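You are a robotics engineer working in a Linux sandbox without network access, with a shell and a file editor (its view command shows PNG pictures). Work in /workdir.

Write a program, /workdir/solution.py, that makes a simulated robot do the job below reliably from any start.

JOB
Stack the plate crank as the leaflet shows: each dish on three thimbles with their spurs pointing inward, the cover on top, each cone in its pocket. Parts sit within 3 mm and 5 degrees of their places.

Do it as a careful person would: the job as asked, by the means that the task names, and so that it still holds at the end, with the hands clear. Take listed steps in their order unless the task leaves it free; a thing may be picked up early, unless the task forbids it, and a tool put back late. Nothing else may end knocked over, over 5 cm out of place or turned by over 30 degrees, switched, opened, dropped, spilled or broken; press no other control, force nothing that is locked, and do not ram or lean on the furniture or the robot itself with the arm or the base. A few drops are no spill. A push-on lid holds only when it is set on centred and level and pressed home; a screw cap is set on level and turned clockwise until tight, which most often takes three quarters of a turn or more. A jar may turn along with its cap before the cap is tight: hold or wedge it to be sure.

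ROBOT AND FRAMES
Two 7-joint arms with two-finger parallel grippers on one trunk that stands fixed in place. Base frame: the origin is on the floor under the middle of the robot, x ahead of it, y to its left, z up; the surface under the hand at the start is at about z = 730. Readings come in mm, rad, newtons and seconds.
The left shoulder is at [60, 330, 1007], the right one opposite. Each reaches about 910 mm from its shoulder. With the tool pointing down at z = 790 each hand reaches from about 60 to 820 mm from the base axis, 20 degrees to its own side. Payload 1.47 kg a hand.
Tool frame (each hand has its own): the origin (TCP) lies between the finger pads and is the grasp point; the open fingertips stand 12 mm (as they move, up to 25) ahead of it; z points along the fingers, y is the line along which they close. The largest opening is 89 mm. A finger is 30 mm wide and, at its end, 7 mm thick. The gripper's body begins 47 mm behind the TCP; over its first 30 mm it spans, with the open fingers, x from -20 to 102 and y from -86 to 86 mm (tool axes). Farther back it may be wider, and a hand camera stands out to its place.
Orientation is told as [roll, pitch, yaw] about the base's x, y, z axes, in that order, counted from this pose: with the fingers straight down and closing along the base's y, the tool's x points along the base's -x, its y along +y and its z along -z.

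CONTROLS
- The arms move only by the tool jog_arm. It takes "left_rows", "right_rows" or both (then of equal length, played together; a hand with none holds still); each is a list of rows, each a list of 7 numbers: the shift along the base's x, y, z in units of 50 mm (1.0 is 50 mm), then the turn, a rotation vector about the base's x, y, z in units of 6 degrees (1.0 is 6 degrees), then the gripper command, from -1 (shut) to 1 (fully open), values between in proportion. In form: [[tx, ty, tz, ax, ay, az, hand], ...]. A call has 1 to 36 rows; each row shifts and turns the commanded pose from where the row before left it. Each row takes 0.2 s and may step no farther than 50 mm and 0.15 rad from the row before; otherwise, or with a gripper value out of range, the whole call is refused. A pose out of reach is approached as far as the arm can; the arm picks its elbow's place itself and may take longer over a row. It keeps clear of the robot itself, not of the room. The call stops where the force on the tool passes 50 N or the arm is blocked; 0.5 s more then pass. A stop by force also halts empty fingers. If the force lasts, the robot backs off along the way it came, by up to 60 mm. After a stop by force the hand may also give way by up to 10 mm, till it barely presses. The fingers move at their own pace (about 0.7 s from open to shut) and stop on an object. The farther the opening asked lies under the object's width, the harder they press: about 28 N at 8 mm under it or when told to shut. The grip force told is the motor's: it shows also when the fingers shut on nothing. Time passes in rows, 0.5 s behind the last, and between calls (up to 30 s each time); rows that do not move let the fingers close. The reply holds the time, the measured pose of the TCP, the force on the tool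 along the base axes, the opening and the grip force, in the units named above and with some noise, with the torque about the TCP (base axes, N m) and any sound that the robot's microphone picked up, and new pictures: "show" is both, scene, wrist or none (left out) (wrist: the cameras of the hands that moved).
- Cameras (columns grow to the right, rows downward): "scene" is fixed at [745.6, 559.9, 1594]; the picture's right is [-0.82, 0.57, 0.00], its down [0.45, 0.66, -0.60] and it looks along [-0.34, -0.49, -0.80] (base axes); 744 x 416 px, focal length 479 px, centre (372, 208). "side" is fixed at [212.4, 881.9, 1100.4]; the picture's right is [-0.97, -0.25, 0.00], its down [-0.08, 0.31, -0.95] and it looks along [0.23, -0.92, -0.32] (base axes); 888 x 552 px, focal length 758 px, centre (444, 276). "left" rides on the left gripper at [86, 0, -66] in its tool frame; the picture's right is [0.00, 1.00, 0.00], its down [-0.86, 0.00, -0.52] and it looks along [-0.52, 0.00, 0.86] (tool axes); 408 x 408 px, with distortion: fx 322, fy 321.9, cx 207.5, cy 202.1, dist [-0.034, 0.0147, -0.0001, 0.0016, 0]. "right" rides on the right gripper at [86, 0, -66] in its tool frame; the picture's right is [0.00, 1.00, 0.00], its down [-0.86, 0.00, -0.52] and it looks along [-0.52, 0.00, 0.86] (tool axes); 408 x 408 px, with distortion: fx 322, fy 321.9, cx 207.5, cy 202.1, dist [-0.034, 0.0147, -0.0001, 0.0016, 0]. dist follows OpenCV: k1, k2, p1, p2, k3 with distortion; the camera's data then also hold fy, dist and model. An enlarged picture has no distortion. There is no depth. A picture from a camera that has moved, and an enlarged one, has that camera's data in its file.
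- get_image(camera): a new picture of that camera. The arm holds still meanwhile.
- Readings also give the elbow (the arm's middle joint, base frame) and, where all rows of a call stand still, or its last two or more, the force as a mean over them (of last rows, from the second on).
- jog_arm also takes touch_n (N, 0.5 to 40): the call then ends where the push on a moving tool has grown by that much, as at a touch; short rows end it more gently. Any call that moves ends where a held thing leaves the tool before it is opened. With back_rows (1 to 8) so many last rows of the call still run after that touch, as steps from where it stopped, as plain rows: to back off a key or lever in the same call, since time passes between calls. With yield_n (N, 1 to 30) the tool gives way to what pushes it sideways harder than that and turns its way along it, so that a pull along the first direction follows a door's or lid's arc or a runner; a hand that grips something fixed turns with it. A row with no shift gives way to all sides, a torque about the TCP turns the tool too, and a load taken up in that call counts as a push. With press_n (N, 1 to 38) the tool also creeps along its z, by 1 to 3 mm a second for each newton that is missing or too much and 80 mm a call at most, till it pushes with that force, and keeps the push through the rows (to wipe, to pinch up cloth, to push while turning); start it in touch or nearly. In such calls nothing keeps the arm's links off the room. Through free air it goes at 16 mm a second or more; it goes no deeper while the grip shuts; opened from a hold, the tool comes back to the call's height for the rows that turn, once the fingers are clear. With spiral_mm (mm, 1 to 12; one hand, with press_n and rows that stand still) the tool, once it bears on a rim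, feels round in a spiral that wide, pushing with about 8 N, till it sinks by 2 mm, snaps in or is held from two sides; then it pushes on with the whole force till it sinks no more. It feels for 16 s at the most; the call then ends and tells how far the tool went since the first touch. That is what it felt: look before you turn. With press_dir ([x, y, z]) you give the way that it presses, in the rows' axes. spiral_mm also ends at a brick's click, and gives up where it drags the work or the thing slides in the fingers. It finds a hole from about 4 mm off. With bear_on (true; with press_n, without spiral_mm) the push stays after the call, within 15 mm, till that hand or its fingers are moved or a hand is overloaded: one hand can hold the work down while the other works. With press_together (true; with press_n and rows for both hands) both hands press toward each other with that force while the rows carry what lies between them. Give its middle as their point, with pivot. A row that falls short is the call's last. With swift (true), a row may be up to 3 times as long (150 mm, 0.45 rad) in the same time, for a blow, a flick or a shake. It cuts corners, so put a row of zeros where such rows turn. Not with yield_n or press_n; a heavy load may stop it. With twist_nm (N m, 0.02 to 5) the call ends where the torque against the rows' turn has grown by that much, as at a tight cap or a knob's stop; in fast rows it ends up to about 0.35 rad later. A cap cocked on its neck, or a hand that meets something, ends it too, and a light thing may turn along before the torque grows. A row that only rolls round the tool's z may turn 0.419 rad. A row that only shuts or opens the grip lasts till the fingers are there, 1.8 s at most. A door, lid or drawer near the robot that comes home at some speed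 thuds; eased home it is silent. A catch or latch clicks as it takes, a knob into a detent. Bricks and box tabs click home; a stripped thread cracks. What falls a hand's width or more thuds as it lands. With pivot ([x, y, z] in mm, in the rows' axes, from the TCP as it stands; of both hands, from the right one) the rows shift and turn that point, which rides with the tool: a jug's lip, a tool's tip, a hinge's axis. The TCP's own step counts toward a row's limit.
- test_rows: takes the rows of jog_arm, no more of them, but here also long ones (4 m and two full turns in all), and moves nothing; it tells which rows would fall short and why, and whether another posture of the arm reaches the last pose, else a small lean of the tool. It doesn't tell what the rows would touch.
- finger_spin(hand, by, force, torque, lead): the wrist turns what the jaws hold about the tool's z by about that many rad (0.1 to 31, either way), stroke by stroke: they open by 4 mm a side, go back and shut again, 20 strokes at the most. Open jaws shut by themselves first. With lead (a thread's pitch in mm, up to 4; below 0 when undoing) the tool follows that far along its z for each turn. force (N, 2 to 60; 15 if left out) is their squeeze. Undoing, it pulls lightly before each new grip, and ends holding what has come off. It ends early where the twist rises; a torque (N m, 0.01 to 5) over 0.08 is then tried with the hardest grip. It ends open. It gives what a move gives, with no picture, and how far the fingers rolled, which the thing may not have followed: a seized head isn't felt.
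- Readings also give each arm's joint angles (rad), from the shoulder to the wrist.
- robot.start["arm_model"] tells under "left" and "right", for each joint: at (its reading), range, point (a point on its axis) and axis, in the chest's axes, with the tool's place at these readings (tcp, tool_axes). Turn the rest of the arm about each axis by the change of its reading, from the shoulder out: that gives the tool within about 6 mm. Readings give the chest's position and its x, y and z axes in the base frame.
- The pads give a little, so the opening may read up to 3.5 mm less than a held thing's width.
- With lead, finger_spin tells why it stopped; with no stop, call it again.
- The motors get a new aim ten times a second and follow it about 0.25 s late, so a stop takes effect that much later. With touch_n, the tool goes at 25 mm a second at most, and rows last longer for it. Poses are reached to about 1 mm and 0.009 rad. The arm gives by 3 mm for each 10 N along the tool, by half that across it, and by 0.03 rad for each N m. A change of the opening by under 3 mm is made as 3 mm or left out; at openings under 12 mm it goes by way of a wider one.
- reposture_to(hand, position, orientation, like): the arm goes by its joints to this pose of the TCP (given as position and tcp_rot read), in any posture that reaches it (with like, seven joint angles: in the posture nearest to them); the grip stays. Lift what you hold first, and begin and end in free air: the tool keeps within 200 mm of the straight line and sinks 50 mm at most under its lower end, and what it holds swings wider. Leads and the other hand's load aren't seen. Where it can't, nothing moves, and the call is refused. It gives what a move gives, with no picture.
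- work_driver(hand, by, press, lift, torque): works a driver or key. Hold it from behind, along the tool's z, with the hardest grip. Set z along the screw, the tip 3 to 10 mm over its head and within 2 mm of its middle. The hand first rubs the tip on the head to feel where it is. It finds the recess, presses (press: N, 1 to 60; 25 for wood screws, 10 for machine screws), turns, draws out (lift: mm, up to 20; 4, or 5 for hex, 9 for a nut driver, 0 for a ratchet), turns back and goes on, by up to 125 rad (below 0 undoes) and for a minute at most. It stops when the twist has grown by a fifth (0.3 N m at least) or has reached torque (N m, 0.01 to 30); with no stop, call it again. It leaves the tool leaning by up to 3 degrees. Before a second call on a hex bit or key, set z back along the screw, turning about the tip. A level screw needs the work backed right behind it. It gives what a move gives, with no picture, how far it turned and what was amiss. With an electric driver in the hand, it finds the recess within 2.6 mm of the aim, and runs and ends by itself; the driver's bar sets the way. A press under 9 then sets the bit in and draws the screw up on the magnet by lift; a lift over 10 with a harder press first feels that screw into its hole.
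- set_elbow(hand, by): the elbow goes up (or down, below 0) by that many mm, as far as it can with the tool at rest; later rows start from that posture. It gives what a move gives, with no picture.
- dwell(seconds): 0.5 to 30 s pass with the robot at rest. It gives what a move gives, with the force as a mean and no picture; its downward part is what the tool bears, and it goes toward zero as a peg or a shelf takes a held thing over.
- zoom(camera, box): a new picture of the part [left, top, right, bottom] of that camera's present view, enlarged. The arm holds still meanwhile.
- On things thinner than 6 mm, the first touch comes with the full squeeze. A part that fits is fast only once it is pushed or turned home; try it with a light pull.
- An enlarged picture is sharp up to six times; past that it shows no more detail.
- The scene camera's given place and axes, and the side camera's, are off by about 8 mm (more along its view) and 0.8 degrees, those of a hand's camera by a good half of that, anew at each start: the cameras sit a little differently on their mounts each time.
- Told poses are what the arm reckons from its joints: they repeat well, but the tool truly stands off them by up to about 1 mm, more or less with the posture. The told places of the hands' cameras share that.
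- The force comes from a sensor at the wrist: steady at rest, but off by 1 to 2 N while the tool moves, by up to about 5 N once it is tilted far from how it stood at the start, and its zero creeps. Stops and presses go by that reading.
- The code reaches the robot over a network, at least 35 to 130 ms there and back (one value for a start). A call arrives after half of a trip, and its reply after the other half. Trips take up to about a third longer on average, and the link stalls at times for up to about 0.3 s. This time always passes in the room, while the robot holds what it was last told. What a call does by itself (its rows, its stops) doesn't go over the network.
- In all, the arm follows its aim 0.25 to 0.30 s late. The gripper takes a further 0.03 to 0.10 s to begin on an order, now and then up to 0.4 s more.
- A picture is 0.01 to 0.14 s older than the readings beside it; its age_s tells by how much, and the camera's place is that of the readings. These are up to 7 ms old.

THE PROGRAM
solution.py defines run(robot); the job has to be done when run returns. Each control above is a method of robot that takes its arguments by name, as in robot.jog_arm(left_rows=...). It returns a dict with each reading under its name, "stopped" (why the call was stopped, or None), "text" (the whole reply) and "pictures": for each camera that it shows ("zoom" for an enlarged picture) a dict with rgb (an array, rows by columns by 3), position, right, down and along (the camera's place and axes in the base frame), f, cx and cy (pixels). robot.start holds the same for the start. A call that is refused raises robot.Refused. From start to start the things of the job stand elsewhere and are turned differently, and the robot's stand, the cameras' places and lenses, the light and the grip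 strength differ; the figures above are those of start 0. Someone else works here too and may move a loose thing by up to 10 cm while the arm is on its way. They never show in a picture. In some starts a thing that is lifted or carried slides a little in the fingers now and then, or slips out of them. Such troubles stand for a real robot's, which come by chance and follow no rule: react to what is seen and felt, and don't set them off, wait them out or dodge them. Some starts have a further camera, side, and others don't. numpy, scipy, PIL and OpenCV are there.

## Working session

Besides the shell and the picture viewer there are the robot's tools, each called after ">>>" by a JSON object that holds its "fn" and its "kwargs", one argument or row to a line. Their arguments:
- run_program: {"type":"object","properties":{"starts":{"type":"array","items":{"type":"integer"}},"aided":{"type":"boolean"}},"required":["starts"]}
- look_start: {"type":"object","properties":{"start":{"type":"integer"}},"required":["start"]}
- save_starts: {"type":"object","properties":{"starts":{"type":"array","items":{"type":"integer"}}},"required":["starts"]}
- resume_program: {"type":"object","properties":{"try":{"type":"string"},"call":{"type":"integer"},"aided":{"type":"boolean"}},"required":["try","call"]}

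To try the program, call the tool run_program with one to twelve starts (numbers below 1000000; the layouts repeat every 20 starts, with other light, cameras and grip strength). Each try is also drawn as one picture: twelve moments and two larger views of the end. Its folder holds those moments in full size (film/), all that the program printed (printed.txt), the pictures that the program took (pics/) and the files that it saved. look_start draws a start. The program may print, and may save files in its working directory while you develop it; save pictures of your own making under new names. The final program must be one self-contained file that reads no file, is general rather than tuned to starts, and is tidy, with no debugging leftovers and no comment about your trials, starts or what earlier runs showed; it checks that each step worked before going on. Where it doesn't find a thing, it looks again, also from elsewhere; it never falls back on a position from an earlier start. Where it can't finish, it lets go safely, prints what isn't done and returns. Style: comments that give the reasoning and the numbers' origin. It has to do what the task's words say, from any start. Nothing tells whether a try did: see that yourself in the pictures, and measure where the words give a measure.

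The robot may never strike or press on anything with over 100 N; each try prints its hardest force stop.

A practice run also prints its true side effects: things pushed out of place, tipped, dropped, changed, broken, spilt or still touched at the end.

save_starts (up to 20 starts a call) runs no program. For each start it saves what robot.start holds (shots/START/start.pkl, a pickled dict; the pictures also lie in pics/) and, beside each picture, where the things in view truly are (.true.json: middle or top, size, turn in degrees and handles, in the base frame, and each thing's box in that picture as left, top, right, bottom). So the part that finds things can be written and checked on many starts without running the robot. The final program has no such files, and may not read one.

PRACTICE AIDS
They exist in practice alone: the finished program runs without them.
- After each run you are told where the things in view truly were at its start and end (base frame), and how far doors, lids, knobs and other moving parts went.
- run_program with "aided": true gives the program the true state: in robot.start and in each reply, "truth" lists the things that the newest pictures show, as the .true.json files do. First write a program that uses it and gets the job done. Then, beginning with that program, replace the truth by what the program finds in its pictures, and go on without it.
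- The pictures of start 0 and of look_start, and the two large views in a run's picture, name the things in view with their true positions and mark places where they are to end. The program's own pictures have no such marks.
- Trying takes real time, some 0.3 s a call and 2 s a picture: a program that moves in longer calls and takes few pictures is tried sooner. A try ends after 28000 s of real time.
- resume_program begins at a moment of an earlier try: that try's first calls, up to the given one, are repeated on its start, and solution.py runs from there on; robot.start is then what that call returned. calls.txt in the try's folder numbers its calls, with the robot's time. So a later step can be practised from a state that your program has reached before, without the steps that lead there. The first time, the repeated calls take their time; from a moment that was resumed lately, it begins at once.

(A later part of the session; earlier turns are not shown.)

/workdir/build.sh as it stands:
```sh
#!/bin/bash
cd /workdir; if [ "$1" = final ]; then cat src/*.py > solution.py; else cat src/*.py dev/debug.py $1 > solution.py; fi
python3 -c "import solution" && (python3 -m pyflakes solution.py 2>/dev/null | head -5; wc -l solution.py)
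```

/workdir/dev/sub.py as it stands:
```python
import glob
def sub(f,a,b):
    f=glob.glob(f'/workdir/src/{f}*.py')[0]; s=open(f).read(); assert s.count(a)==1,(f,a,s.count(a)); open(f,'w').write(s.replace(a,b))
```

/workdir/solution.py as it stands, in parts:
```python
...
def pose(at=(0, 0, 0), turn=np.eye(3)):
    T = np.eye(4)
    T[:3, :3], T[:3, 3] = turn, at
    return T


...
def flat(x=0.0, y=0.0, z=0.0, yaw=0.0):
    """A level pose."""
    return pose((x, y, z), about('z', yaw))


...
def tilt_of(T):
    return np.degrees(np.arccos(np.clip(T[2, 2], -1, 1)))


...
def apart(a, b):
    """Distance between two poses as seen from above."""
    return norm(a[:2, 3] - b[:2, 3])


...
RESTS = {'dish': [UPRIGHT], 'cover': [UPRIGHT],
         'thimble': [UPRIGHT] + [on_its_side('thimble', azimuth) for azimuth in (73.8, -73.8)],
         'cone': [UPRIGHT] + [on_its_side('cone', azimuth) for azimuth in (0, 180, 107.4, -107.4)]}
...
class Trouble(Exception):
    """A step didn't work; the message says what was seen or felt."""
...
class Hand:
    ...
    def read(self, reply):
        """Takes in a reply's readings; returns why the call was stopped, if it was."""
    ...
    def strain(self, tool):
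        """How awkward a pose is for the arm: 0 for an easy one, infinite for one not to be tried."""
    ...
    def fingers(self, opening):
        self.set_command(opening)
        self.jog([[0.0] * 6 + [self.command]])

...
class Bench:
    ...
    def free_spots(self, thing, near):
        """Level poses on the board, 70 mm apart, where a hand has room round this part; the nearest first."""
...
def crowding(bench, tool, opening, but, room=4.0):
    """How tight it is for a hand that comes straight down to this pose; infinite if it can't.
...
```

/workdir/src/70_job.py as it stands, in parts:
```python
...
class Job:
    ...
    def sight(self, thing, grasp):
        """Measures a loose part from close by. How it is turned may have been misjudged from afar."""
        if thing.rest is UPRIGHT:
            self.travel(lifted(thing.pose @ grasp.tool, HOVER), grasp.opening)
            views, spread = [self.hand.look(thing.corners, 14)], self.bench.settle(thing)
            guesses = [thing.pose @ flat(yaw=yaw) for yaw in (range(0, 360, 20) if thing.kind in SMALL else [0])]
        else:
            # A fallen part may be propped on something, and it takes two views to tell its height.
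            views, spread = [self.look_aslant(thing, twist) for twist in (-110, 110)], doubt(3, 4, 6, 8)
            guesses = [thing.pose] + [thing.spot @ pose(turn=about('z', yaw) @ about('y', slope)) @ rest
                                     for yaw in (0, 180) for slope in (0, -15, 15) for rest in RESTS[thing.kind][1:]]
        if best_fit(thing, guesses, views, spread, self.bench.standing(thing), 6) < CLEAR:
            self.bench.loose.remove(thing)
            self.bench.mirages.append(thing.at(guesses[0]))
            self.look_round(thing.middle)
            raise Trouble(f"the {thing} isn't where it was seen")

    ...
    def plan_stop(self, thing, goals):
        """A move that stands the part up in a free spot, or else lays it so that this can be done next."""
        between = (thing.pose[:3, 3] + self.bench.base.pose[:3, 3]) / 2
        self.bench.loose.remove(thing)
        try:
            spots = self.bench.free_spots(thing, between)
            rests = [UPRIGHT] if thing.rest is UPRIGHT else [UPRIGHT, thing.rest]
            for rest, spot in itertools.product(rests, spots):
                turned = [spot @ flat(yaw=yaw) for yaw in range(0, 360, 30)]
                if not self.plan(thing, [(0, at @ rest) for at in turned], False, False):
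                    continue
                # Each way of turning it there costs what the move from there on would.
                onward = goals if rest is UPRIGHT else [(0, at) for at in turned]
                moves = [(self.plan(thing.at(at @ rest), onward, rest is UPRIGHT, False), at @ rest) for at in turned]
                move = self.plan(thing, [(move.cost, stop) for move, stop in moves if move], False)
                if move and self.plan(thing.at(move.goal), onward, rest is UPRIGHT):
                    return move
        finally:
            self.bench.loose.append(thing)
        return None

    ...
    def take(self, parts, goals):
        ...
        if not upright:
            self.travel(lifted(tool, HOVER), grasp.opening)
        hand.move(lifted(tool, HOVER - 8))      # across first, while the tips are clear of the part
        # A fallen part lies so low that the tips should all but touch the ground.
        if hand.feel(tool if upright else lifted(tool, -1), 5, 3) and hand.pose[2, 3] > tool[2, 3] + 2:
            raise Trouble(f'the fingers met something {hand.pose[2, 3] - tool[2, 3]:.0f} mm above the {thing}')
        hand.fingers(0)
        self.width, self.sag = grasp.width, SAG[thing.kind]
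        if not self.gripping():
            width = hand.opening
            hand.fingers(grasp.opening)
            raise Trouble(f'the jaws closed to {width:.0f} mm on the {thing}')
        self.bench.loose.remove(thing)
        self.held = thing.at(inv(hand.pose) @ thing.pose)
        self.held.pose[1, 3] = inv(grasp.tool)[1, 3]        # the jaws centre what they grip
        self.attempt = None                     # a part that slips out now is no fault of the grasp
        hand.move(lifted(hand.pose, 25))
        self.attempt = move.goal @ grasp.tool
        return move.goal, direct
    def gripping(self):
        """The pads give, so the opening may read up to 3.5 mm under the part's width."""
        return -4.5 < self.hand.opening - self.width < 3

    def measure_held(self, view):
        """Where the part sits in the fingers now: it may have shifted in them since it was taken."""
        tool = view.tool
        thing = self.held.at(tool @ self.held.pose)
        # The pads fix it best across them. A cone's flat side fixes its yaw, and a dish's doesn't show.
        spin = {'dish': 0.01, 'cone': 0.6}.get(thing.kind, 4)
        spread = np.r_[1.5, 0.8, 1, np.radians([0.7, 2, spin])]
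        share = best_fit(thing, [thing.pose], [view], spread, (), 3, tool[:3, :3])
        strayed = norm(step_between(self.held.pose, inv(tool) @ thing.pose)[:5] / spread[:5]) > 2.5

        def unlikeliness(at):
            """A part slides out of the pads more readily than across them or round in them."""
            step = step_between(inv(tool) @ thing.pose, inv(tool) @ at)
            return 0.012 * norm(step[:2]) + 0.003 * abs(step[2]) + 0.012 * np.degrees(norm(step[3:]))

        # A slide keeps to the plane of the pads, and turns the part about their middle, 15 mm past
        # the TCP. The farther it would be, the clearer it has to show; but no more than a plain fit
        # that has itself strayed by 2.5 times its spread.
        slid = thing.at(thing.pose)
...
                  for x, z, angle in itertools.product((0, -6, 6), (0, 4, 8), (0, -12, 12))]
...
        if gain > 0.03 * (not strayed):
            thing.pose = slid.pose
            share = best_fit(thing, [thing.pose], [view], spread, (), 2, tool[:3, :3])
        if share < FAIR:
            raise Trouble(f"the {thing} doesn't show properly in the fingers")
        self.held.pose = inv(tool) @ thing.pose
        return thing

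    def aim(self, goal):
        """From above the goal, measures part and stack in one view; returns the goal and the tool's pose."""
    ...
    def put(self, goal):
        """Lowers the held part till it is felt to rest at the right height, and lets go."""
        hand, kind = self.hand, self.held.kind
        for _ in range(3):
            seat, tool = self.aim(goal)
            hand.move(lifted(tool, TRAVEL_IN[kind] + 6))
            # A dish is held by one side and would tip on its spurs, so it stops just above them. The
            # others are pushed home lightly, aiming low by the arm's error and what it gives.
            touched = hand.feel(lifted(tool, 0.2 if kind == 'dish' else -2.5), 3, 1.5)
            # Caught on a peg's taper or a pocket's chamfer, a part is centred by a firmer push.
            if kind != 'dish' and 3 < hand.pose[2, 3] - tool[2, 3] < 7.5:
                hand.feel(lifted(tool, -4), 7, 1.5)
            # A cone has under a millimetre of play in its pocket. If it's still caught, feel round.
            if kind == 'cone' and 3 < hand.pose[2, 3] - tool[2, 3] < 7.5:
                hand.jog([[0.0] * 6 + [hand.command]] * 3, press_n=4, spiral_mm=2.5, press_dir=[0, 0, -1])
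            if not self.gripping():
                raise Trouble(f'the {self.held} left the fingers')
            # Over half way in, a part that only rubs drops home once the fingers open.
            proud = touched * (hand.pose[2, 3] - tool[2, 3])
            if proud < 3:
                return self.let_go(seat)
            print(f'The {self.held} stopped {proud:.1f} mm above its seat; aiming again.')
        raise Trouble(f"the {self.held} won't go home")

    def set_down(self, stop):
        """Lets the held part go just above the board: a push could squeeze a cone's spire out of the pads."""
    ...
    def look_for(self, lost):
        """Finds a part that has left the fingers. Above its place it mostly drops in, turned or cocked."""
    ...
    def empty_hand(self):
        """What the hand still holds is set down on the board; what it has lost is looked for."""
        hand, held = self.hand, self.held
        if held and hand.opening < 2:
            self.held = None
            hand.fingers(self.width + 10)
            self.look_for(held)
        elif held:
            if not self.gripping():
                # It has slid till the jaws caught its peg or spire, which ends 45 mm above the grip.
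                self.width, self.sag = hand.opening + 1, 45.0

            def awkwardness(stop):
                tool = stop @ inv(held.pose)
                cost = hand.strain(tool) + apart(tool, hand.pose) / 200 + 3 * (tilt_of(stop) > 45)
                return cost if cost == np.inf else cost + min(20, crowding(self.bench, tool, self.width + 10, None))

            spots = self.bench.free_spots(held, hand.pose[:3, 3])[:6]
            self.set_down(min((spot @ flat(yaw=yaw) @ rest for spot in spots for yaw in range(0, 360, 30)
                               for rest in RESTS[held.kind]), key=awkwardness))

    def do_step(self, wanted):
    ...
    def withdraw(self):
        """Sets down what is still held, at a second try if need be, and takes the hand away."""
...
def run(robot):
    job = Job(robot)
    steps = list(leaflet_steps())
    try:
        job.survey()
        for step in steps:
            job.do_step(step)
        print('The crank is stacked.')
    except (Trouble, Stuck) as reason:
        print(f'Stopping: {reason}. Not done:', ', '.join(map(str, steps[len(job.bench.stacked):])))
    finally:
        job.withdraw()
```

```bash
cd /workdir && python3 - <<'E'
exec(open('dev/sub.py').read())
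sub('70','''                                     for yaw in (0, 180) for slope''','''                                      for yaw in (0, 180) for slope''')
s=open('src/70_job.py').read()
old='''            if not self.gripping():
                raise Trouble(f'the {self.held} left the fingers')
'''
assert s.count(old)==1; s=s.replace(old,'            self.confirm_grip()\n')
old='''        if not self.gripping():
            raise Trouble(f'the {self.held} left the fingers')
'''
assert s.count(old)==1; s=s.replace(old,'        self.confirm_grip()\n')
open('src/70_job.py','w').write(s)
sub('70','''    def measure_held(self''','''    def confirm_grip(self):
        if not self.gripping():
            raise Trouble(f'the {self.held} left the fingers')

    def measure_held(self''')
sub('70','''            seat, tool = self.aim(goal)
''','''            seat, tool = self.aim(goal)
            hand.fingers(0)                     # for a fresh reading: time has passed over the picture
            self.confirm_grip()
''')
sub('70','''        if held and hand.opening < 2:
            self.held = None
            hand.fingers(self.width + 10)
            self.look_for(held)
        elif held:
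            if not self.gripping():
                # It has slid till the jaws caught its peg or spire, which ends 45 mm above the grip.
                self.width, self.sag = hand.opening + 1, 45.0

            def awkwardness(stop):
                tool = stop @ inv(held.pose)
                cost = hand.strain(tool) + apart(tool, hand.pose) / 200 + 3 * (tilt_of(stop) > 45)
                return cost if cost == np.inf else cost + min(20, crowding(self.bench, tool, self.width + 10, None))

            spots = self.bench.free_spots(held, hand.pose[:3, 3])[:6]
            self.set_down(min((spot @ flat(yaw=yaw) @ rest for spot in spots for yaw in range(0, 360, 30)
                               for rest in RESTS[held.kind]), key=awkwardness))
''','''        if not held:
            return
        hand.fingers(0)
        if hand.opening < 2:                    # thinner than any part
            self.held = None
            hand.fingers(self.width + 10)
            self.look_for(held)
            return
        if not self.gripping():
            # It has slid till the jaws caught its peg or spire, which ends 45 mm above the grip.
            self.width, self.sag = hand.opening + 1, 45.0

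        def awkwardness(stop):
            """By preference near by and upright; a tight spot is still better than none."""
            tool = stop @ inv(held.pose)
            cost = hand.strain(tool) + apart(tool, hand.pose) / 200 + 3 * (tilt_of(stop) > 45)
            return cost if cost == np.inf else cost + min(20, crowding(self.bench, tool, self.width + 10, None))

        spots = self.bench.free_spots(held, hand.pose[:3, 3])[:6]
        self.set_down(min((spot @ flat(yaw=yaw) @ rest for spot in spots for yaw in range(0, 360, 30)
                           for rest in RESTS[held.kind]), key=awkwardness))
''')
sub('70','''    except (Trouble, Stuck) as reason:
''','''    except Exception as reason:         # whatever the cause, tell what is left and clear the hands
''')
sub('70','''    finally:
        job.withdraw()
''','''    job.withdraw()
''')
E
./build.sh final; awk 'length>120{print FILENAME": "FNR": "length}' src/*.py; sed -n '/    def measure_stack/,$p' solution.py
```

```text
1731 solution.py
    def measure_stack(self, view, others):
        """The stack as this view has it, which takes out the arm's error in this posture."""
        bench = self.bench
        still, pushed = ([thing.at(thing.pose) for thing in bench.stack] for _ in range(2))
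        share, length = fit(still, [view], doubt(1.2, 0.7, 0.05, 0.4), others, 3)
        # The base is loose, too. It has been pushed if a fit that may roam matches better, and lies
        # farther off than twice the arm's error. Such a fit finds a little more by chance.
        fit(pushed, [view], doubt(6, 0.7, 0.05, 2), others, 12)
        roaming, _ = fit(pushed, [view], doubt(3, 0.7, 0.05, 1.5), others, 4)
        if roaming > max(share, CLEAR + 0.05) and not alike(bench.base.pose, pushed[0].pose, doubt(2, 5, 1, 1.4)):
            bench.move_stack(levelled(pushed[0].pose))
            return pushed
        if share < FAIR or length < 60:
            self.find_base(self.views_round(bench.base.middle))
            raise Trouble("the stack isn't where it was seen")
        return still

    # ---- Handling parts ----

    def reaches(self, hand, poses):
        self.use(hand)                  # or the other arm might count as being in the way
        return hand.can_follow(poses)

    def plan(self, thing, goals, placing, check_reach=True):
        """The best move to one of the goals, or None. Changing hands takes time, so it costs a little."""
        hands = [(0.0 if hand is self.hand else 0.7, hand) for hand in (self.right, self.left)]
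        offered = PLACING[thing.kind] + ([] if placing else MAKESHIFT[thing.kind])
        return choose_move(self.bench, hands, thing, offered, goals, self.shunned, check_reach and self.reaches)

    def plan_stop(self, thing, goals):
        """A move that stands the part up in a free spot, or else lays it so that this can be done next."""
        between = (thing.pose[:3, 3] + self.bench.base.pose[:3, 3]) / 2
        self.bench.loose.remove(thing)
        try:
            spots = self.bench.free_spots(thing, between)
            rests = [UPRIGHT] if thing.rest is UPRIGHT else [UPRIGHT, thing.rest]
            for rest, spot in itertools.product(rests, spots):
                turned = [spot @ flat(yaw=yaw) for yaw in range(0, 360, 30)]
                if not self.plan(thing, [(0, at @ rest) for at in turned], False, False):
                    continue
                # Each way of turning it there costs what the move from there on would.
                onward = goals if rest is UPRIGHT else [(0, at) for at in turned]
                moves = [(self.plan(thing.at(at @ rest), onward, rest is UPRIGHT, False), at @ rest) for at in turned]
                move = self.plan(thing, [(move.cost, stop) for move, stop in moves if move], False)
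                if move and self.plan(thing.at(move.goal), onward, rest is UPRIGHT):
                    return move
        finally:
            self.bench.loose.append(thing)
        return None

    def choose(self, parts, goals):
        """The first part that the hands can take, the move, and whether it ends in the part's place."""
        for thing in parts:
            move = thing.rest is UPRIGHT and self.plan(thing, goals, True)
            if move:
                return thing, move, True
            move = self.plan_stop(thing, goals)
            if move:
                return thing, move, False
        self.look_round(parts[0].middle)
        raise Trouble(f'the hands have no way to take the {parts[0]}')

    def take(self, parts, goals):
        """Picks one of the parts up; returns the pose to take it to, and whether that is its place."""
        for _ in range(4):
            thing, move, direct = self.choose(parts, goals)
            self.use(move.hand)
            hand, grasp, thing.pose = move.hand, move.grasp, move.start
            self.sight(thing, grasp)
            tool = thing.pose @ grasp.tool
            # The plan holds if the part is about where it was thought to be; else it's made anew.
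            if (alike(move.start, thing.pose, doubt(5, 5, 6, 10))
                    and crowding(self.bench, tool, grasp.opening, thing, 3) < np.inf):
                break
        else:
            raise Trouble(f"the {thing} doesn't show the same way twice")
        self.attempt, upright = tool, thing.rest is UPRIGHT
        if not upright:
            self.travel(lifted(tool, HOVER), grasp.opening)
        hand.move(lifted(tool, HOVER - 8))      # across first, while the tips are clear of the part
        # A fallen part lies so low that the tips should all but touch the ground.
        if hand.feel(tool if upright else lifted(tool, -1), 5, 3) and hand.pose[2, 3] > tool[2, 3] + 2:
            raise Trouble(f'the fingers met something {hand.pose[2, 3] - tool[2, 3]:.0f} mm above the {thing}')
        hand.fingers(0)
        self.width, self.sag = grasp.width, SAG[thing.kind]
        if not self.gripping():
            width = hand.opening
            hand.fingers(grasp.opening)
            raise Trouble(f'the jaws closed to {width:.0f} mm on the {thing}')
        self.bench.loose.remove(thing)
        self.held = thing.at(inv(hand.pose) @ thing.pose)
        self.held.pose[1, 3] = inv(grasp.tool)[1, 3]        # the jaws centre what they grip
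        self.attempt = None                     # a part that slips out now is no fault of the grasp
        hand.move(lifted(hand.pose, 25))
        self.attempt = move.goal @ grasp.tool
        return move.goal, direct

    def gripping(self):
        """The pads give, so the opening may read up to 3.5 mm under the part's width."""
        return -4.5 < self.hand.opening - self.width < 3

    def confirm_grip(self):
        if not self.gripping():
            raise Trouble(f'the {self.held} left the fingers')

    def measure_held(self, view):
        """Where the part sits in the fingers now: it may have shifted in them since it was taken."""
        tool = view.tool
        thing = self.held.at(tool @ self.held.pose)
        # The pads fix it best across them. A cone's flat side fixes its yaw, and a dish's doesn't show.
        spin = {'dish': 0.01, 'cone': 0.6}.get(thing.kind, 4)
        spread = np.r_[1.5, 0.8, 1, np.radians([0.7, 2, spin])]
        share = best_fit(thing, [thing.pose], [view], spread, (), 3, tool[:3, :3])
        strayed = norm(step_between(self.held.pose, inv(tool) @ thing.pose)[:5] / spread[:5]) > 2.5

        def unlikeliness(at):
            """A part slides out of the pads more readily than across them or round in them."""
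            step = step_between(inv(tool) @ thing.pose, inv(tool) @ at)
            return 0.012 * norm(step[:2]) + 0.003 * abs(step[2]) + 0.012 * np.degrees(norm(step[3:]))

        # A slide keeps to the plane of the pads, and turns the part about their middle, 15 mm past
        # the TCP. The farther it would be, the clearer it has to show; but no more than a plain fit
        # that has itself strayed by 2.5 times its spread.
        slid = thing.at(thing.pose)
        guesses = [tool @ pose((x, 0, z + 15), about('y', angle)) @ pose((0, 0, -15)) @ self.held.pose
                  for x, z, angle in itertools.product((0, -6, 6), (0, 4, 8), (0, -12, 12))]
        gain = best_fit(slid, guesses, [view], spread * (3, 1, 4, 1, 4, 2), (), 5, tool[:3, :3], unlikeliness) - share
        if gain > 0.03 * (not strayed):
            thing.pose = slid.pose
            share = best_fit(thing, [thing.pose], [view], spread, (), 2, tool[:3, :3])
        if share < FAIR:
            raise Trouble(f"the {thing} doesn't show properly in the fingers")
        self.held.pose = inv(tool) @ thing.pose
        return thing

    def aim(self, goal):
        """From above the goal, measures part and stack in one view; returns the goal and the tool's pose."""
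        hand = self.hand
        place = inv(self.bench.base.pose) @ goal
        tool = goal @ inv(self.held.pose)
        for _ in range(4):
            above = lifted(tool, HOVER)
            if apart(above, hand.pose) < 25:
                hand.move(above)
            else:
                self.travel(above)
            view = hand.look(np.vstack([moved(hand.pose, self.held.corners), self.held.at(goal).corners]), 22)
            thing = self.measure_held(view)
            goal = self.measure_stack(view, [thing])[0].pose @ place
            before, tool = tool, goal @ inv(self.held.pose)
            on_bench = self.bench.base.pose @ place @ inv(self.held.pose)
            if crowding(self.bench, on_bench, self.width + 8, None, 1.5) == np.inf:
                raise Trouble(f'the {thing} has shifted too far in the fingers')
            # A small correction is made on the way down; after a larger one it's worth a new look.
            if alike(before, tool, doubt(4, 4, 4, 6)):
                return goal, tool
        raise Trouble(f'the {self.held} keeps shifting in the fingers')

    def put(self, goal):
        """Lowers the held part till it is felt to rest at the right height, and lets go."""
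        hand, kind = self.hand, self.held.kind
        for _ in range(3):
            seat, tool = self.aim(goal)
            hand.fingers(0)                     # for a fresh reading: time has passed over the picture
            self.confirm_grip()
            hand.move(lifted(tool, TRAVEL_IN[kind] + 6))
            # A dish is held by one side and would tip on its spurs, so it stops just above them. The
            # others are pushed home lightly, aiming low by the arm's error and what it gives.
            touched = hand.feel(lifted(tool, 0.2 if kind == 'dish' else -2.5), 3, 1.5)
            # Caught on a peg's taper or a pocket's chamfer, a part is centred by a firmer push.
            if kind != 'dish' and 3 < hand.pose[2, 3] - tool[2, 3] < 7.5:
                hand.feel(lifted(tool, -4), 7, 1.5)
            # A cone has under a millimetre of play in its pocket. If it's still caught, feel round.
            if kind == 'cone' and 3 < hand.pose[2, 3] - tool[2, 3] < 7.5:
                hand.jog([[0.0] * 6 + [hand.command]] * 3, press_n=4, spiral_mm=2.5, press_dir=[0, 0, -1])
            self.confirm_grip()
            # Over half way in, a part that only rubs drops home once the fingers open.
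            proud = touched * (hand.pose[2, 3] - tool[2, 3])
            if proud < 3:
                return self.let_go(seat)
            print(f'The {self.held} stopped {proud:.1f} mm above its seat; aiming again.')
        raise Trouble(f"the {self.held} won't go home")

    def set_down(self, stop):
        """Lets the held part go just above the board: a push could squeeze a cone's spire out of the pads."""
        tool = stop @ inv(self.held.pose)
        self.travel(lifted(tool, 12 + self.sag))
        self.hand.feel(lifted(tool, 1.8), 3, 2)
        self.confirm_grip()
        self.let_go(stop)

    def let_go(self, at):
        """Opens by only 5 mm a side, to spare the neighbours. The part is loose until it's been checked."""
        thing, self.held = self.held.at(at), None
        self.bench.loose.append(thing)
        self.hand.fingers(self.width + 10)
        self.hand.move(lifted(self.hand.pose, HOVER))
        return thing

    def check(self, thing, place):
        """Looks whether the part has stayed in its place.

        Of the 3 mm and 5 degrees allowed, 0.9 mm and 2 degrees are kept back for the error of measuring.
        """
        view = self.hand.look(thing.corners, 25)
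        stack = self.measure_stack(view, [thing])
        goal = stack[0].pose @ place
        spin = 0.01 if thing.kind == 'dish' else 4
        share = best_fit(thing, [goal], [view], doubt(1.5, 0.8, 1.5, spin), stack, 3)
        error = step_between(goal, thing.pose)
        shift, turn = norm(error[:3]), np.degrees(norm(error[3:]))
        if share < FAIR:
            raise Trouble(f"the {thing} doesn't show in its place")
        if shift > 2.1 or turn > 3:
            raise Trouble(f'the {thing} sits {shift:.1f} mm and {turn:.1f} degrees off its place')
        self.bench.loose.remove(thing)
        self.bench.stacked.append(thing.at(self.bench.base.pose @ place))

    def look_for(self, lost):
        """Finds a part that has left the fingers. Above its place it mostly drops in, turned or cocked."""
        bench, point = self.bench, self.hand.pose[:3, 3]
        place = bench.base.pose @ self.wanted.pose
        if apart(place, self.hand.pose) < 80:
            thing = lost.at(place)
            views = [self.look_aslant(thing, twist) for twist in (-110, 110)]
            # A dish that is caught on a thimble's top lies 21 mm higher on that side.
            tips = [UPRIGHT] + [pose((0, 0, 10), about('y', 13))] * (lost.kind == 'dish')
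            guesses = [place @ flat(yaw=yaw) @ tip for tip in tips for yaw in range(0, 360, 20)]
            if best_fit(thing, guesses, views, doubt(3, 3, 4, 8), bench.standing(), 6) > CLEAR:
                bench.loose.append(thing)
                return
        self.look_round(point)

    def empty_hand(self):
        """What the hand still holds is set down on the board; what it has lost is looked for."""
        hand, held = self.hand, self.held
        if not held:
            return
        hand.fingers(0)
        if hand.opening < 2:                    # thinner than any part
            self.held = None
            hand.fingers(self.width + 10)
            self.look_for(held)
            return
        if not self.gripping():
            # It has slid till the jaws caught its peg or spire, which ends 45 mm above the grip.
            self.width, self.sag = hand.opening + 1, 45.0

        def awkwardness(stop):
            """By preference near by and upright; a tight spot is still better than none."""
            tool = stop @ inv(held.pose)
            cost = hand.strain(tool) + apart(tool, hand.pose) / 200 + 3 * (tilt_of(stop) > 45)
            return cost if cost == np.inf else cost + min(20, crowding(self.bench, tool, self.width + 10, None))

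        spots = self.bench.free_spots(held, hand.pose[:3, 3])[:6]
        self.set_down(min((spot @ flat(yaw=yaw) @ rest for spot in spots for yaw in range(0, 360, 30)
                           for rest in RESTS[held.kind]), key=awkwardness))

    def do_step(self, wanted):
        """Gets one part into its place. A fallen one takes up to three moves; the other rounds are spare."""
        self.wanted, self.shunned = wanted, []
        for _ in range(12):
            self.attempt = None
            try:
                self.empty_hand()
                goals = [(0, self.bench.base.pose @ wanted.pose @ flat(yaw=yaw))
                         for yaw in ALIKE_IN_PLACE.get(wanted.kind, [0])]
                goal, direct = self.take(self.candidates(wanted), goals)
                if direct:
                    place = inv(self.bench.base.pose) @ goal
                    self.check(self.put(goal), place)
                    return
                self.set_down(goal)
            except Trouble as trouble:
                print(f'Trying again: {trouble}.')
                if self.attempt is not None:
                    self.shunned.append(self.attempt)
        raise Stuck(f"the {wanted} didn't get into its place")

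    def withdraw(self):
        """Sets down what is still held, at a second try if need be, and takes the hand away."""
        for action in (self.empty_hand, self.empty_hand, self.park):
            try:
                action()
            except Trouble as trouble:
                print(f'While clearing the hands: {trouble}.')


def run(robot):
    job = Job(robot)
    steps = list(leaflet_steps())
    try:
        job.survey()
        for step in steps:
            job.do_step(step)
        print('The crank is stacked.')
    except Exception as reason:         # whatever the cause, tell what is left and clear the hands
        print(f'Stopping: {reason}. Not done:', ', '.join(map(str, steps[len(job.bench.stacked):])))
    job.withdraw()
```

```bash
cd /workdir && ls && ls src && grep -n "guesses = \[tool @ pose" -A3 src/*.py && cat build.sh
```

```text
build.sh
dev
mont.py
pics
runs
shots
solution.py
src
start0
tr.py
00_head.py
10_geometry.py
20_models.py
30_vision.py
40_hand.py
50_bench.py
60_grasps.py
70_job.py
src/70_job.py:377:        guesses = [tool @ pose((x, 0, z + 15), about('y', angle)) @ pose((0, 0, -15)) @ self.held.pose
src/70_job.py-378-                  for x, z, angle in itertools.product((0, -6, 6), (0, 4, 8), (0, -12, 12))]
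src/70_job.py-379-        gain = best_fit(slid, guesses, [view], spread * (3, 1, 4, 1, 4, 2), (), 5, tool[:3, :3], unlikeliness) - share
src/70_job.py-380-        if gain > 0.03 * (not strayed):
#!/bin/bash
cd /workdir; if [ "$1" = final ]; then cat src/*.py > solution.py; else cat src/*.py dev/debug.py $1 > solution.py; fi
python3 -c "import solution" && (python3 -m pyflakes solution.py 2>/dev/null | head -5; wc -l solution.py)
```

```bash
cd /workdir && sed -i '378s/^                  for/                   for/' src/70_job.py && sed -n 375,380p src/70_job.py && ./build.sh final && cat src/00_head.py src/10_geometry.py src/20_models.py
```

```text
        # that has itself strayed by 2.5 times its spread.
        slid = thing.at(thing.pose)
        guesses = [tool @ pose((x, 0, z + 15), about('y', angle)) @ pose((0, 0, -15)) @ self.held.pose
                   for x, z, angle in itertools.product((0, -6, 6), (0, 4, 8), (0, -12, 12))]
        gain = best_fit(slid, guesses, [view], spread * (3, 1, 4, 1, 4, 2), (), 5, tool[:3, :3], unlikeliness) - share
        if gain > 0.03 * (not strayed):
1731 solution.py
"""Stacks the plate crank in the order of its leaflet: four tiers of three thimbles and a dish,
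then the cover, then the three cones.

First each hand sweeps its side of the table with its own camera, and ties that camera and its
fingertips to the crank's base. Things are found by matching the edges of solid models with the
edges in the pictures. Then each step goes like this:

1. Choose a hand and a grasp that have room both where the part lies and where it goes. If there
   is none, or the part has fallen over, first stand it in a free spot.
2. Measure the part again from close by, as someone may have moved it, and pick it up.
3. Above its place, measure the part in the fingers and the stack in one picture. The errors of
   arm and camera are then the same for both, and drop out.
4. Lower it till it rests, let go, and check in another picture that it sits within the limits.

A step that fails is tried again, by preference with another grasp.

Lengths are in mm and angles in degrees, except in rotation vectors. Poses are 4 x 4 matrices in
the robot's frame unless another is named; "the base" always means the crank's base plate.
"""

import collections
import functools
import itertools

import cv2
import numpy as np
from numpy.linalg import inv, norm
from scipy.fft import fft2, ifft2
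from scipy.spatial import ConvexHull
from scipy.spatial.transform import Rotation


# ----------------------------------------------------------------------------------------------
# Poses and solid shapes
# ----------------------------------------------------------------------------------------------

def pose(at=(0, 0, 0), turn=np.eye(3)):
    T = np.eye(4)
    T[:3, :3], T[:3, 3] = turn, at
    return T


def turn_by(vector):
    return cv2.Rodrigues(np.asarray(vector, float))[0]


def nudged(T, step):
    """T shifted by step[:3] and turned about its own origin by step[3:], both in the outer axes."""
    return pose(T[:3, 3] + step[:3], turn_by(step[3:]) @ T[:3, :3])


def step_between(a, b):
    """The step that nudges pose a into pose b."""
    return np.r_[b[:3, 3] - a[:3, 3], turn_of(b[:3, :3] @ a[:3, :3].T)]


def lifted(T, mm):
    return pose((0, 0, mm)) @ T


def turn_of(matrix):
    return Rotation.from_matrix(matrix[:3, :3]).as_rotvec()


def about(axis, degrees):
    return turn_by(np.eye(3)['xyz'.index(axis)] * np.radians(degrees))


def flat(x=0.0, y=0.0, z=0.0, yaw=0.0):
    """A level pose."""
    return pose((x, y, z), about('z', yaw))


def moved(T, points):
    return np.asarray(points, float) @ T[:3, :3].T + T[:3, 3]


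def heading(vector):
    return np.degrees(np.arctan2(vector[1], vector[0]))


def yaw_of(T):
    return heading(T[:2, 0])


def tilt_of(T):
    return np.degrees(np.arccos(np.clip(T[2, 2], -1, 1)))


def wrap(degrees, period=360):
    return (degrees + period / 2) % period - period / 2


def apart(a, b):
    """Distance between two poses as seen from above."""
    return norm(a[:2, 3] - b[:2, 3])


def doubt(across, height, tilt, yaw):
    """How far a pose may be off along and about the x, y and z axes, from mm and degrees."""
    return np.r_[across, across, height, np.radians([tilt, tilt, yaw])]


def alike(a, b, limits):
    """Whether two poses differ by less than these limits (see doubt)."""
    return bool(np.all(np.abs(step_between(a, b)) < limits))


def ring(radius, z, x=0.0, y=0.0):
    """Corners of a circle, enough of them to keep the chords within 0.05 mm of it."""
    angle = np.linspace(0, 2 * np.pi, 72 if radius > 20 else 36 if radius > 6 else 24, endpoint=False)
    return np.c_[x + radius * np.cos(angle), y + radius * np.sin(angle), np.full(len(angle), z)]


def lathe(profile, x=0.0, y=0.0):
    """A convex solid of revolution from (radius, z) pairs."""
    unit = ring(profile[0][0], 0) / profile[0][0]
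    return np.vstack([unit * r + (x, y, z) for r, z in profile])


def mirrored(half, z):
    """A polygon at height z from its (x, y) corners on one side of the x axis."""
    return np.array([(x, y, z) for x, y in half] + [(x, -y, z) for x, y in half[::-1]], float)


def block(xs, ys, zs):
    return np.array(list(itertools.product(xs, ys, zs)), float)


FAR = 25.0      # a wider gap changes no decision, so it isn't worked out


class Shape:
    """A rigid body: convex solids, plus rims (polygons drawn on a face, such as a hole's mouth).

    It keeps sample points every `step` mm along all edges, to be matched with pictures, and the
    solids' planes, to tell what it hides and how near things come to it. A `hollow` is a shape
    that is cut out of it, where other things have room.
    """

    def __init__(self, solids, rims=(), step=2.0, hollow=None):
        self.hollow = hollow
        edges, planes = [], []
        for corners in solids:
            hull = ConvexHull(corners)
            planes.append(np.unique(hull.equations.round(4), axis=0))
            for face, others in enumerate(hull.neighbors):
                for k, other in enumerate(others):
                    n1, n2 = hull.equations[[face, other], :3]
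                    if other > face and n1 @ n2 < 0.9998:
                        # Facets that meet at under 1 degree are one face; at under 20, a round one.
                        edges.append((*corners[np.delete(hull.simplices[face], k)], n1, n2, n1 @ n2 > 0.94))
        for corners, normal in rims:
            edges += [(a, b, normal, normal, False) for a, b in zip(corners, np.roll(corners, 1, axis=0))]
        rows = []
        for a, b, n1, n2, smooth in edges:
            length = norm(b - a)
            count = max(1, round(length / step))
            rows += [(*(a + (b - a) * (i + 0.5) / count), *((b - a) / length), *n1, *n2, smooth, length / count)
                     for i in range(count)]
        self.planes = np.vstack(planes)
        self.first = np.cumsum([0] + [len(p) for p in planes[:-1]])
        self.corners = np.vstack(solids)
        self.middle = (self.corners.min(0) + self.corners.max(0)) / 2
        self.half = self.corners.max(0) - self.middle
        self.radius = norm(self.corners - self.middle, axis=1).max()
        # Where two solids join flush, the seam is no edge: 0.1 mm past it the face just goes on.
        rows = np.array(rows)
        points, n1, n2 = rows[:, :3], 0.1 * rows[:, 6:9], 0.1 * rows[:, 9:12]
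        seam = ((np.minimum(self.depths(points + n1 - n2), self.depths(points + n2 - n1)) < -0.05)
                & (self.depths(points + n1 + n2) > 0))
        rows = rows[~seam]
        self.points, self.tangents, self.n1, self.n2 = np.split(rows[:, :12], 4, axis=1)
        self.smooth, self.lengths = rows[:, 12] > 0, rows[:, 13]

    def depths(self, points):
        """How far each point lies outside the body (a lower bound; below 0 inside it)."""
        outside = np.maximum.reduceat(points @ self.planes[:, :3].T + self.planes[:, 3], self.first, 1).min(1)
        return np.maximum(outside, -self.hollow.depths(points)) if self.hollow else outside

    def hides(self, points, eye):
        """Which of the points the body hides from the eye (all in the body's frame)."""
        hidden = np.zeros(len(points), bool)
        rays = eye - points
        nearest = np.clip(np.sum((self.middle - points) * rays, 1) / np.sum(rays * rays, 1), 0, 1)
        near = norm(points + nearest[:, None] * rays - self.middle, axis=1) < self.radius
        if near.any():
            # The solids are shrunk by 0.1 mm so that no edge is hidden by its own faces.
            start = points[near] @ self.planes[:, :3].T + self.planes[:, 3] + 0.1
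            end = self.planes[:, :3] @ eye + self.planes[:, 3] + 0.1
            # A ray is inside a convex solid from the last plane it enters to the first it leaves.
            cross = start / (start - end + 1e-9)
            enter = np.where(start > 0, np.where(end > 0, 2.0, cross), 0.0)
            leave = np.where((start <= 0) & (end > 0), cross, 1.0)
            hidden[near] = (np.maximum.reduceat(enter, self.first, 1)
                            < np.minimum.reduceat(leave, self.first, 1)).any(1)
        return hidden

    def seen_from(self, eye):
        """Indices of the edge samples that show from the eye: creases, and round faces' outlines."""
        rays = eye - self.points
        front1, front2 = np.sum(rays * self.n1, 1) > 0, np.sum(rays * self.n2, 1) > 0
        shown = np.flatnonzero(np.where(self.smooth, front1 != front2, front1 | front2))
        return shown[~self.hides(self.points[shown], eye)]

    def gap(self, points):
        """The least distance of the points from the body."""
        near = points[(np.abs(points - self.middle) < self.half + FAR).all(1)]
        return min(FAR, self.depths(near).min()) if len(near) else FAR


def gap_between(a, at_a, b, at_b):
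    """Two convex solids that overlap have an edge of one inside the other: try both ways."""
    if norm(moved(at_a, a.middle) - moved(at_b, b.middle)) > a.radius + b.radius + FAR:
        return FAR
    a_in_b = inv(at_b) @ at_a
    return min(b.gap(moved(a_in_b, a.points)), a.gap(moved(inv(a_in_b), b.points)))


# ----------------------------------------------------------------------------------------------
# The kit and the hand. Sizes are measured in close pictures of them; each part's origin is on
# its underside. Small chamfers are left out, as the edge that shows is their outer one.
# ----------------------------------------------------------------------------------------------

UP = np.array([0.0, 0.0, 1.0])
TABLE_Z, BOARD_Z = 730.0, 742.0     # the parts lie on a 12 mm board on the table
PLATE_TOP = 16.0                    # of the base: the first thimbles and the cones stand here
TIER = 30.0                         # a thimble's height without its peg
SPUR_TOP = 9.0                      # a dish rests this high above its thimbles' undersides
FLOORS = {'base': PLATE_TOP, 'dish': 4.5}       # on which a small part may land
# In the base's frame, whose origin is under the stack's middle and whose +x points to the rack:
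COLUMNS = [about('z', a) @ (58.0, 0, 0) for a in (60, 180, 300)]
POCKETS = [(85.0, y, 0.0) for y in (-44, 0, 44)]


def base_shape():
    """A six-sided plate with three pegs for the thimbles, and a rack with three pockets."""
    outline = [(108.2, 80), (31, 90), (-79, 30)]
    solids = [np.vstack([mirrored(outline, 0), mirrored(outline, 14.4)])]
    solids += [lathe([(5.4, PLATE_TOP), (5.4, 21.1), (4.1, 25)], x, y) for x, y, _ in COLUMNS]
    # The rack: a bar before and behind the pockets, and the walls between them.
    heights = (PLATE_TOP, 21.7)
    solids += [block(xs, (-66.2, 66.2), heights) for xs in ((67.8, 76.6), (93.3, 102.2))]
    front = [-66.2] + [y + side * 11.5 for _, y, _ in POCKETS for side in (-1, 1)] + [66.2]
    back = [-66.2] + [y + side * 6.3 for _, y, _ in POCKETS for side in (-1, 1)] + [66.2]
    solids += [np.vstack([block([93.3], front[k:k + 2], heights), block([76.6], back[k:k + 2], heights)])
               for k in (0, 2, 4, 6)]
    return Shape(solids, step=3)


def thimble_shape():
    """A drum with a peg on top and a spur that points along +x."""
    spur = np.vstack([block([9.6], (-5.5, 5.5), (0.2, SPUR_TOP)), block([29], (-3.05, 3.05), (6, SPUR_TOP))])
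    return Shape([lathe([(11, 0), (11, 29)]), lathe([(5.6, TIER), (5.6, 35.5), (4, 39)]), spur])


def dish_shape():
    """Round, with a 5 mm wall."""
    inside = Shape([lathe([(36, FLOORS['dish']), (40, 8.5), (40, 60)])], step=60)
    return Shape([lathe([(41.3, 0), (45, 3.7), (45, 16.5)])], [(ring(40.1, 16.5), UP)], step=4, hollow=inside)


def cover_shape():
    """A knob, and three arms that end in eyes for the top thimbles' pegs."""
    solids = [lathe([(13.5, 0), (12, 25)])]
    for x, y, _ in COLUMNS:
        arm = moved(flat(yaw=heading((x, y))), block((8, 48), (-8, 8), (0, 7.2)))
        solids += [lathe([(13, 0), (13, 8)], x, y), arm]
    return Shape(solids, [(ring(6.3, 8, x, y), UP) for x, y, _ in COLUMNS], step=3)


def cone_shape():
    """A trapezoid foot, its wide side toward +x, under a leaning three-sided spire."""
    foot = [(8, 11), (-8, 6)]
    spire = [(-6.3, 0, 15.5), (5.6, 7.05, 15.5), (5.6, -7.05, 15.5), (-1.7, 5.65, 57), (1.5, 7.7, 57), (1.5, 3.6, 57)]
    return Shape([np.vstack([mirrored(foot, 0), mirrored(foot, 15.5)]), np.array(spire)])


def leaflet_shape():
    """An A3 sheet on a stand, leaning back at 60 degrees; the origin is under its lower edge."""
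    sheet = moved(pose((0, 0, 6), about('y', -60)), block((0, 297), (-210, 210), [0]))
    return Shape([np.vstack([sheet, sheet * (1, 1, 0)])], step=8)


def fingertips(opening):
    """How far the tips stand ahead of the TCP: the fingers swing back from 25 to 12 mm as they open."""
    return np.interp(opening, (24, 40, 65, 89), (25, 24.3, 20.5, 12))


def finger_solids(opening):
    """Each finger's pad, the rib behind it, and its inner and outer link, in the tool frame."""
    inner, tip, knuckle = opening / 2, fingertips(opening), 54 + 0.37 * opening
    root, bend = tip - 44, np.interp(opening, (0, 31, 89), (-39, -44, -66))
    one = [block((-15.5, 15.5), (inner, inner + 6.5), (root, tip)),
           block((-9, 9), (inner + 6.5, inner + 13), (root, tip - 10)),
           np.vstack([block((-14, 14), (inner + 1, inner + 13), [root]), block((-14, 14), (15, 42), [-47])]),
           np.vstack([block((-6.5, 6.5), [inner + 13], [root + 2]), block((-6.5, 6.5), [knuckle], (bend, bend - 8)),
                      block((-6.5, 6.5), [45], (-47, bend - 28))])]
    return one + [corners * (1, -1, 1) for corners in one]


@functools.lru_cache(None)
def hand_shape(opening):
    """The gripper in its tool frame: fingers, body, wrist, camera with its stay, and a box opposite."""
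    return Shape(finger_solids(opening) + [
        np.vstack([block((-22, 22), (-51, 51), [-47]), block((-37, 37), (-47, 47), [-150])]),
        block((-55, 55), (-55, 55), (-300, -150)),
        np.vstack([block((74, 108), (-16, 16), (-100, -60)), block([36], (-16, 16), (-128, -116))]),
        block((-56, -32), (-17, 17), (-118, -78))], step=4)


SHAPES = {'base': base_shape(), 'thimble': thimble_shape(), 'dish': dish_shape(), 'cover': cover_shape(),
          'cone': cone_shape(), 'leaflet': leaflet_shape(),
          'table': Shape([block((100, 1000), (-900, 900), (-30, 0))], step=500),
          'board': Shape([block((-170, 170), (-440, 440), (0, BOARD_Z - TABLE_Z))], step=5)}


def on_its_side(kind, azimuth):
    """A part that has fallen over toward this side of itself: its axis along +x, its middle over the origin."""
    down = about('z', azimuth)[:, 0]
    turn = np.array([UP, np.cross(UP, down), -down])
    return pose((-SHAPES[kind].middle[2], 0, (SHAPES[kind].corners @ down).max()), turn)


# The ways in which a part can rest on a flat top; the angles follow from the sizes above. A thimble
# rolls till its spur touches, and a cone lies on any of the four sides of its foot.
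UPRIGHT = np.eye(4)
RESTS = {'dish': [UPRIGHT], 'cover': [UPRIGHT],
         'thimble': [UPRIGHT] + [on_its_side('thimble', azimuth) for azimuth in (73.8, -73.8)],
         'cone': [UPRIGHT] + [on_its_side('cone', azimuth) for azimuth in (0, 180, 107.4, -107.4)]}


class Thing:
    """A part or a piece of furniture, and where it is believed to be."""

    def __init__(self, kind, at, colour=None):
        self.kind, self.shape, self.pose, self.colour = kind, SHAPES[kind], at, colour
        self.sure = True                # that it is there at all

    def __str__(self):
        return f'{self.colour} {self.kind}' if self.colour else self.kind

    def at(self, elsewhere):
        """A copy in another pose."""
        return Thing(self.kind, elsewhere, self.colour)

    @property
    def middle(self):
        return moved(self.pose, self.shape.middle)

    @property
    def corners(self):
        return moved(self.pose, self.shape.corners)

    @property
    def rest(self):
        """The way of resting that is nearest to its pose."""
        return max(RESTS[self.kind], key=lambda rest: rest[2, :3] @ self.pose[2, :3])

    @property
    def spot(self):
        """Where it rests; level, unless it leans on something."""
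        return self.pose @ inv(self.rest)

    @property
    def on_stack(self):
        """The lowest place on the stack, the base's top, is 16 mm above the board."""
        return self.spot[2, 3] > BOARD_Z + 10
```

>>> {"fn": "run_program", "kwargs": {
  "starts": [71,8],
  "aided": true
}}

```text
start 71: the program ran to its end; ended at 742 s after 481 calls; force stops 0; side effects: none; picture: runs/030_start71/film.png
truly, at the start (base frame, mm): crank base middle [551.0, -88.0, 754.0], turned 16.0 degrees; kiln thimble middle [444.0, -255.0, 761.0], turned 44.0 degrees; kiln thimble middle [506.0, -250.0, 761.0], turned 133.0 degrees; kiln thimble middle [563.0, -260.0, 761.0], turned -31.0 degrees; glazed dish middle [390.0, 294.0, 750.0], turned 133.0 degrees; kiln thimble middle [400.0, -176.0, 761.0], turned 167.0 degrees; kiln thimble middle [508.0, -323.0, 761.0], turned 144.0 degrees; kiln thimble middle [582.0, -321.0, 761.0], turned 131.0 degrees; glazed dish middle [560.0, 107.0, 750.0], turned -89.0 degrees; kiln thimble middle [460.0, -394.0, 761.0], turned 52.0 degrees; kiln thimble middle [535.0, -400.0, 761.0], turned 11.0 degrees; kiln thimble middle [690.0, -469.0, 761.0], turned -101.0 degrees; glazed dish middle [435.0, 104.0, 750.0], turned -89.0 degrees; kiln thimble middle [386.0, -346.0, 761.0], turned 103.0 degrees; kiln thimble middle [585.0, -412.0, 761.0], turned 127.0 degrees; kiln thimble middle [550.0, -493.0, 761.0], turned 164.0 degrees
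truly, at the end (base frame, mm): crank base middle [550.0, -88.0, 754.0], turned 16.0 degrees; kiln thimble middle [594.0, -86.0, 807.0], turned 75.0 degrees; kiln thimble middle [533.0, -27.0, 777.0], turned -164.0 degrees; kiln thimble middle [512.0, -109.0, 777.0], turned -44.0 degrees; glazed dish middle [547.0, -74.0, 775.0], turned -59.0 degrees; kiln thimble middle [594.0, -87.0, 777.0], turned 76.0 degrees; kiln thimble middle [534.0, -27.0, 807.0], turned -164.0 degrees; kiln thimble middle [513.0, -109.0, 807.0], turned -43.0 degrees; glazed dish middle [547.0, -74.0, 805.0], turned -27.0 degrees; kiln thimble middle [594.0, -87.0, 867.0], turned 75.0 degrees; kiln thimble middle [534.0, -27.0, 837.0], turned -164.0 degrees; kiln thimble middle [513.0, -110.0, 867.0], turned -44.0 degrees; glazed dish middle [547.0, -74.0, 835.0], turned -162.0 degrees; kiln thimble middle [594.0, -86.0, 837.0], turned 75.0 degrees; kiln thimble middle [513.0, -110.0, 837.0], turned -44.0 degrees; kiln thimble middle [534.0, -27.0, 867.0], turned -164.0 degrees
Trying again: the left hand ended 30 mm from its goal (stopped in row 4 (left hand): the held thing left the tool; the commanded pose is now the measured one).
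The crank is stacked.

start 8: the program ran to its end; ended at 1149 s after 647 calls; force stops 0; side effects: none; picture: runs/030_start8/film.png
truly, at the start (base frame, mm): crank base middle [496.0, -13.0, 754.0], turned 92.0 degrees; kiln thimble middle [426.0, -196.0, 761.0], turned 95.0 degrees; kiln thimble middle [501.0, -169.0, 761.0], turned -69.0 degrees; kiln thimble middle [598.0, -173.0, 761.0], turned 144.0 degrees; glazed dish middle [427.0, 309.0, 750.0], turned -82.0 degrees; kiln thimble middle [426.0, -269.0, 761.0], turned 106.0 degrees; kiln thimble middle [505.0, -274.0, 761.0], turned 143.0 degrees; kiln thimble middle [644.0, -72.0, 761.0], turned 179.0 degrees; glazed dish middle [679.0, 144.0, 750.0], turned -5.0 degrees; kiln thimble middle [385.0, -348.0, 761.0], turned 35.0 degrees; kiln thimble middle [486.0, -336.0, 761.0], turned 167.0 degrees; kiln thimble middle [697.0, -444.0, 761.0], turned 123.0 degrees; glazed dish middle [440.0, 155.0, 750.0], turned -90.0 degrees; kiln thimble middle [623.0, -359.0, 761.0], turned -6.0 degrees; kiln thimble middle [720.0, -292.0, 761.0], turned -70.0 degrees; kiln thimble middle [523.0, -442.0, 761.0], turned 128.0 degrees
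truly, at the end (base frame, mm): crank base middle [495.0, -14.0, 754.0], turned 92.0 degrees; kiln thimble middle [507.0, -56.0, 777.0], turned 32.0 degrees; kiln thimble middle [504.0, 28.0, 777.0], turned 152.0 degrees; kiln thimble middle [504.0, 29.0, 807.0], turned 152.0 degrees; glazed dish middle [481.0, -14.0, 775.0], turned -110.0 degrees; kiln thimble middle [507.0, -55.0, 807.0], turned 31.0 degrees; kiln thimble middle [432.0, -15.0, 807.0], turned -88.0 degrees; kiln thimble middle [432.0, -16.0, 777.0], turned -88.0 degrees; glazed dish middle [482.0, -14.0, 805.0], turned -124.0 degrees; kiln thimble middle [432.0, -15.0, 867.0], turned -89.0 degrees; kiln thimble middle [505.0, 29.0, 837.0], turned 152.0 degrees; kiln thimble middle [505.0, 28.0, 867.0], turned 153.0 degrees; glazed dish middle [481.0, -14.0, 835.0], turned -119.0 degrees; kiln thimble middle [432.0, -16.0, 837.0], turned -89.0 degrees; kiln thimble middle [507.0, -56.0, 867.0], turned 31.0 degrees; kiln thimble middle [507.0, -56.0, 837.0], turned 32.0 degrees
Trying again: the right hand ended 1 mm from its goal (stopped in row 2 (right hand): the held thing left the tool; the commanded pose is now the measured one).
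Trying again: the right hand ended 79 mm from its goal (stopped in row 7 (right hand): the held thing left the tool; the commanded pose is now the measured one).
The crank is stacked.
```

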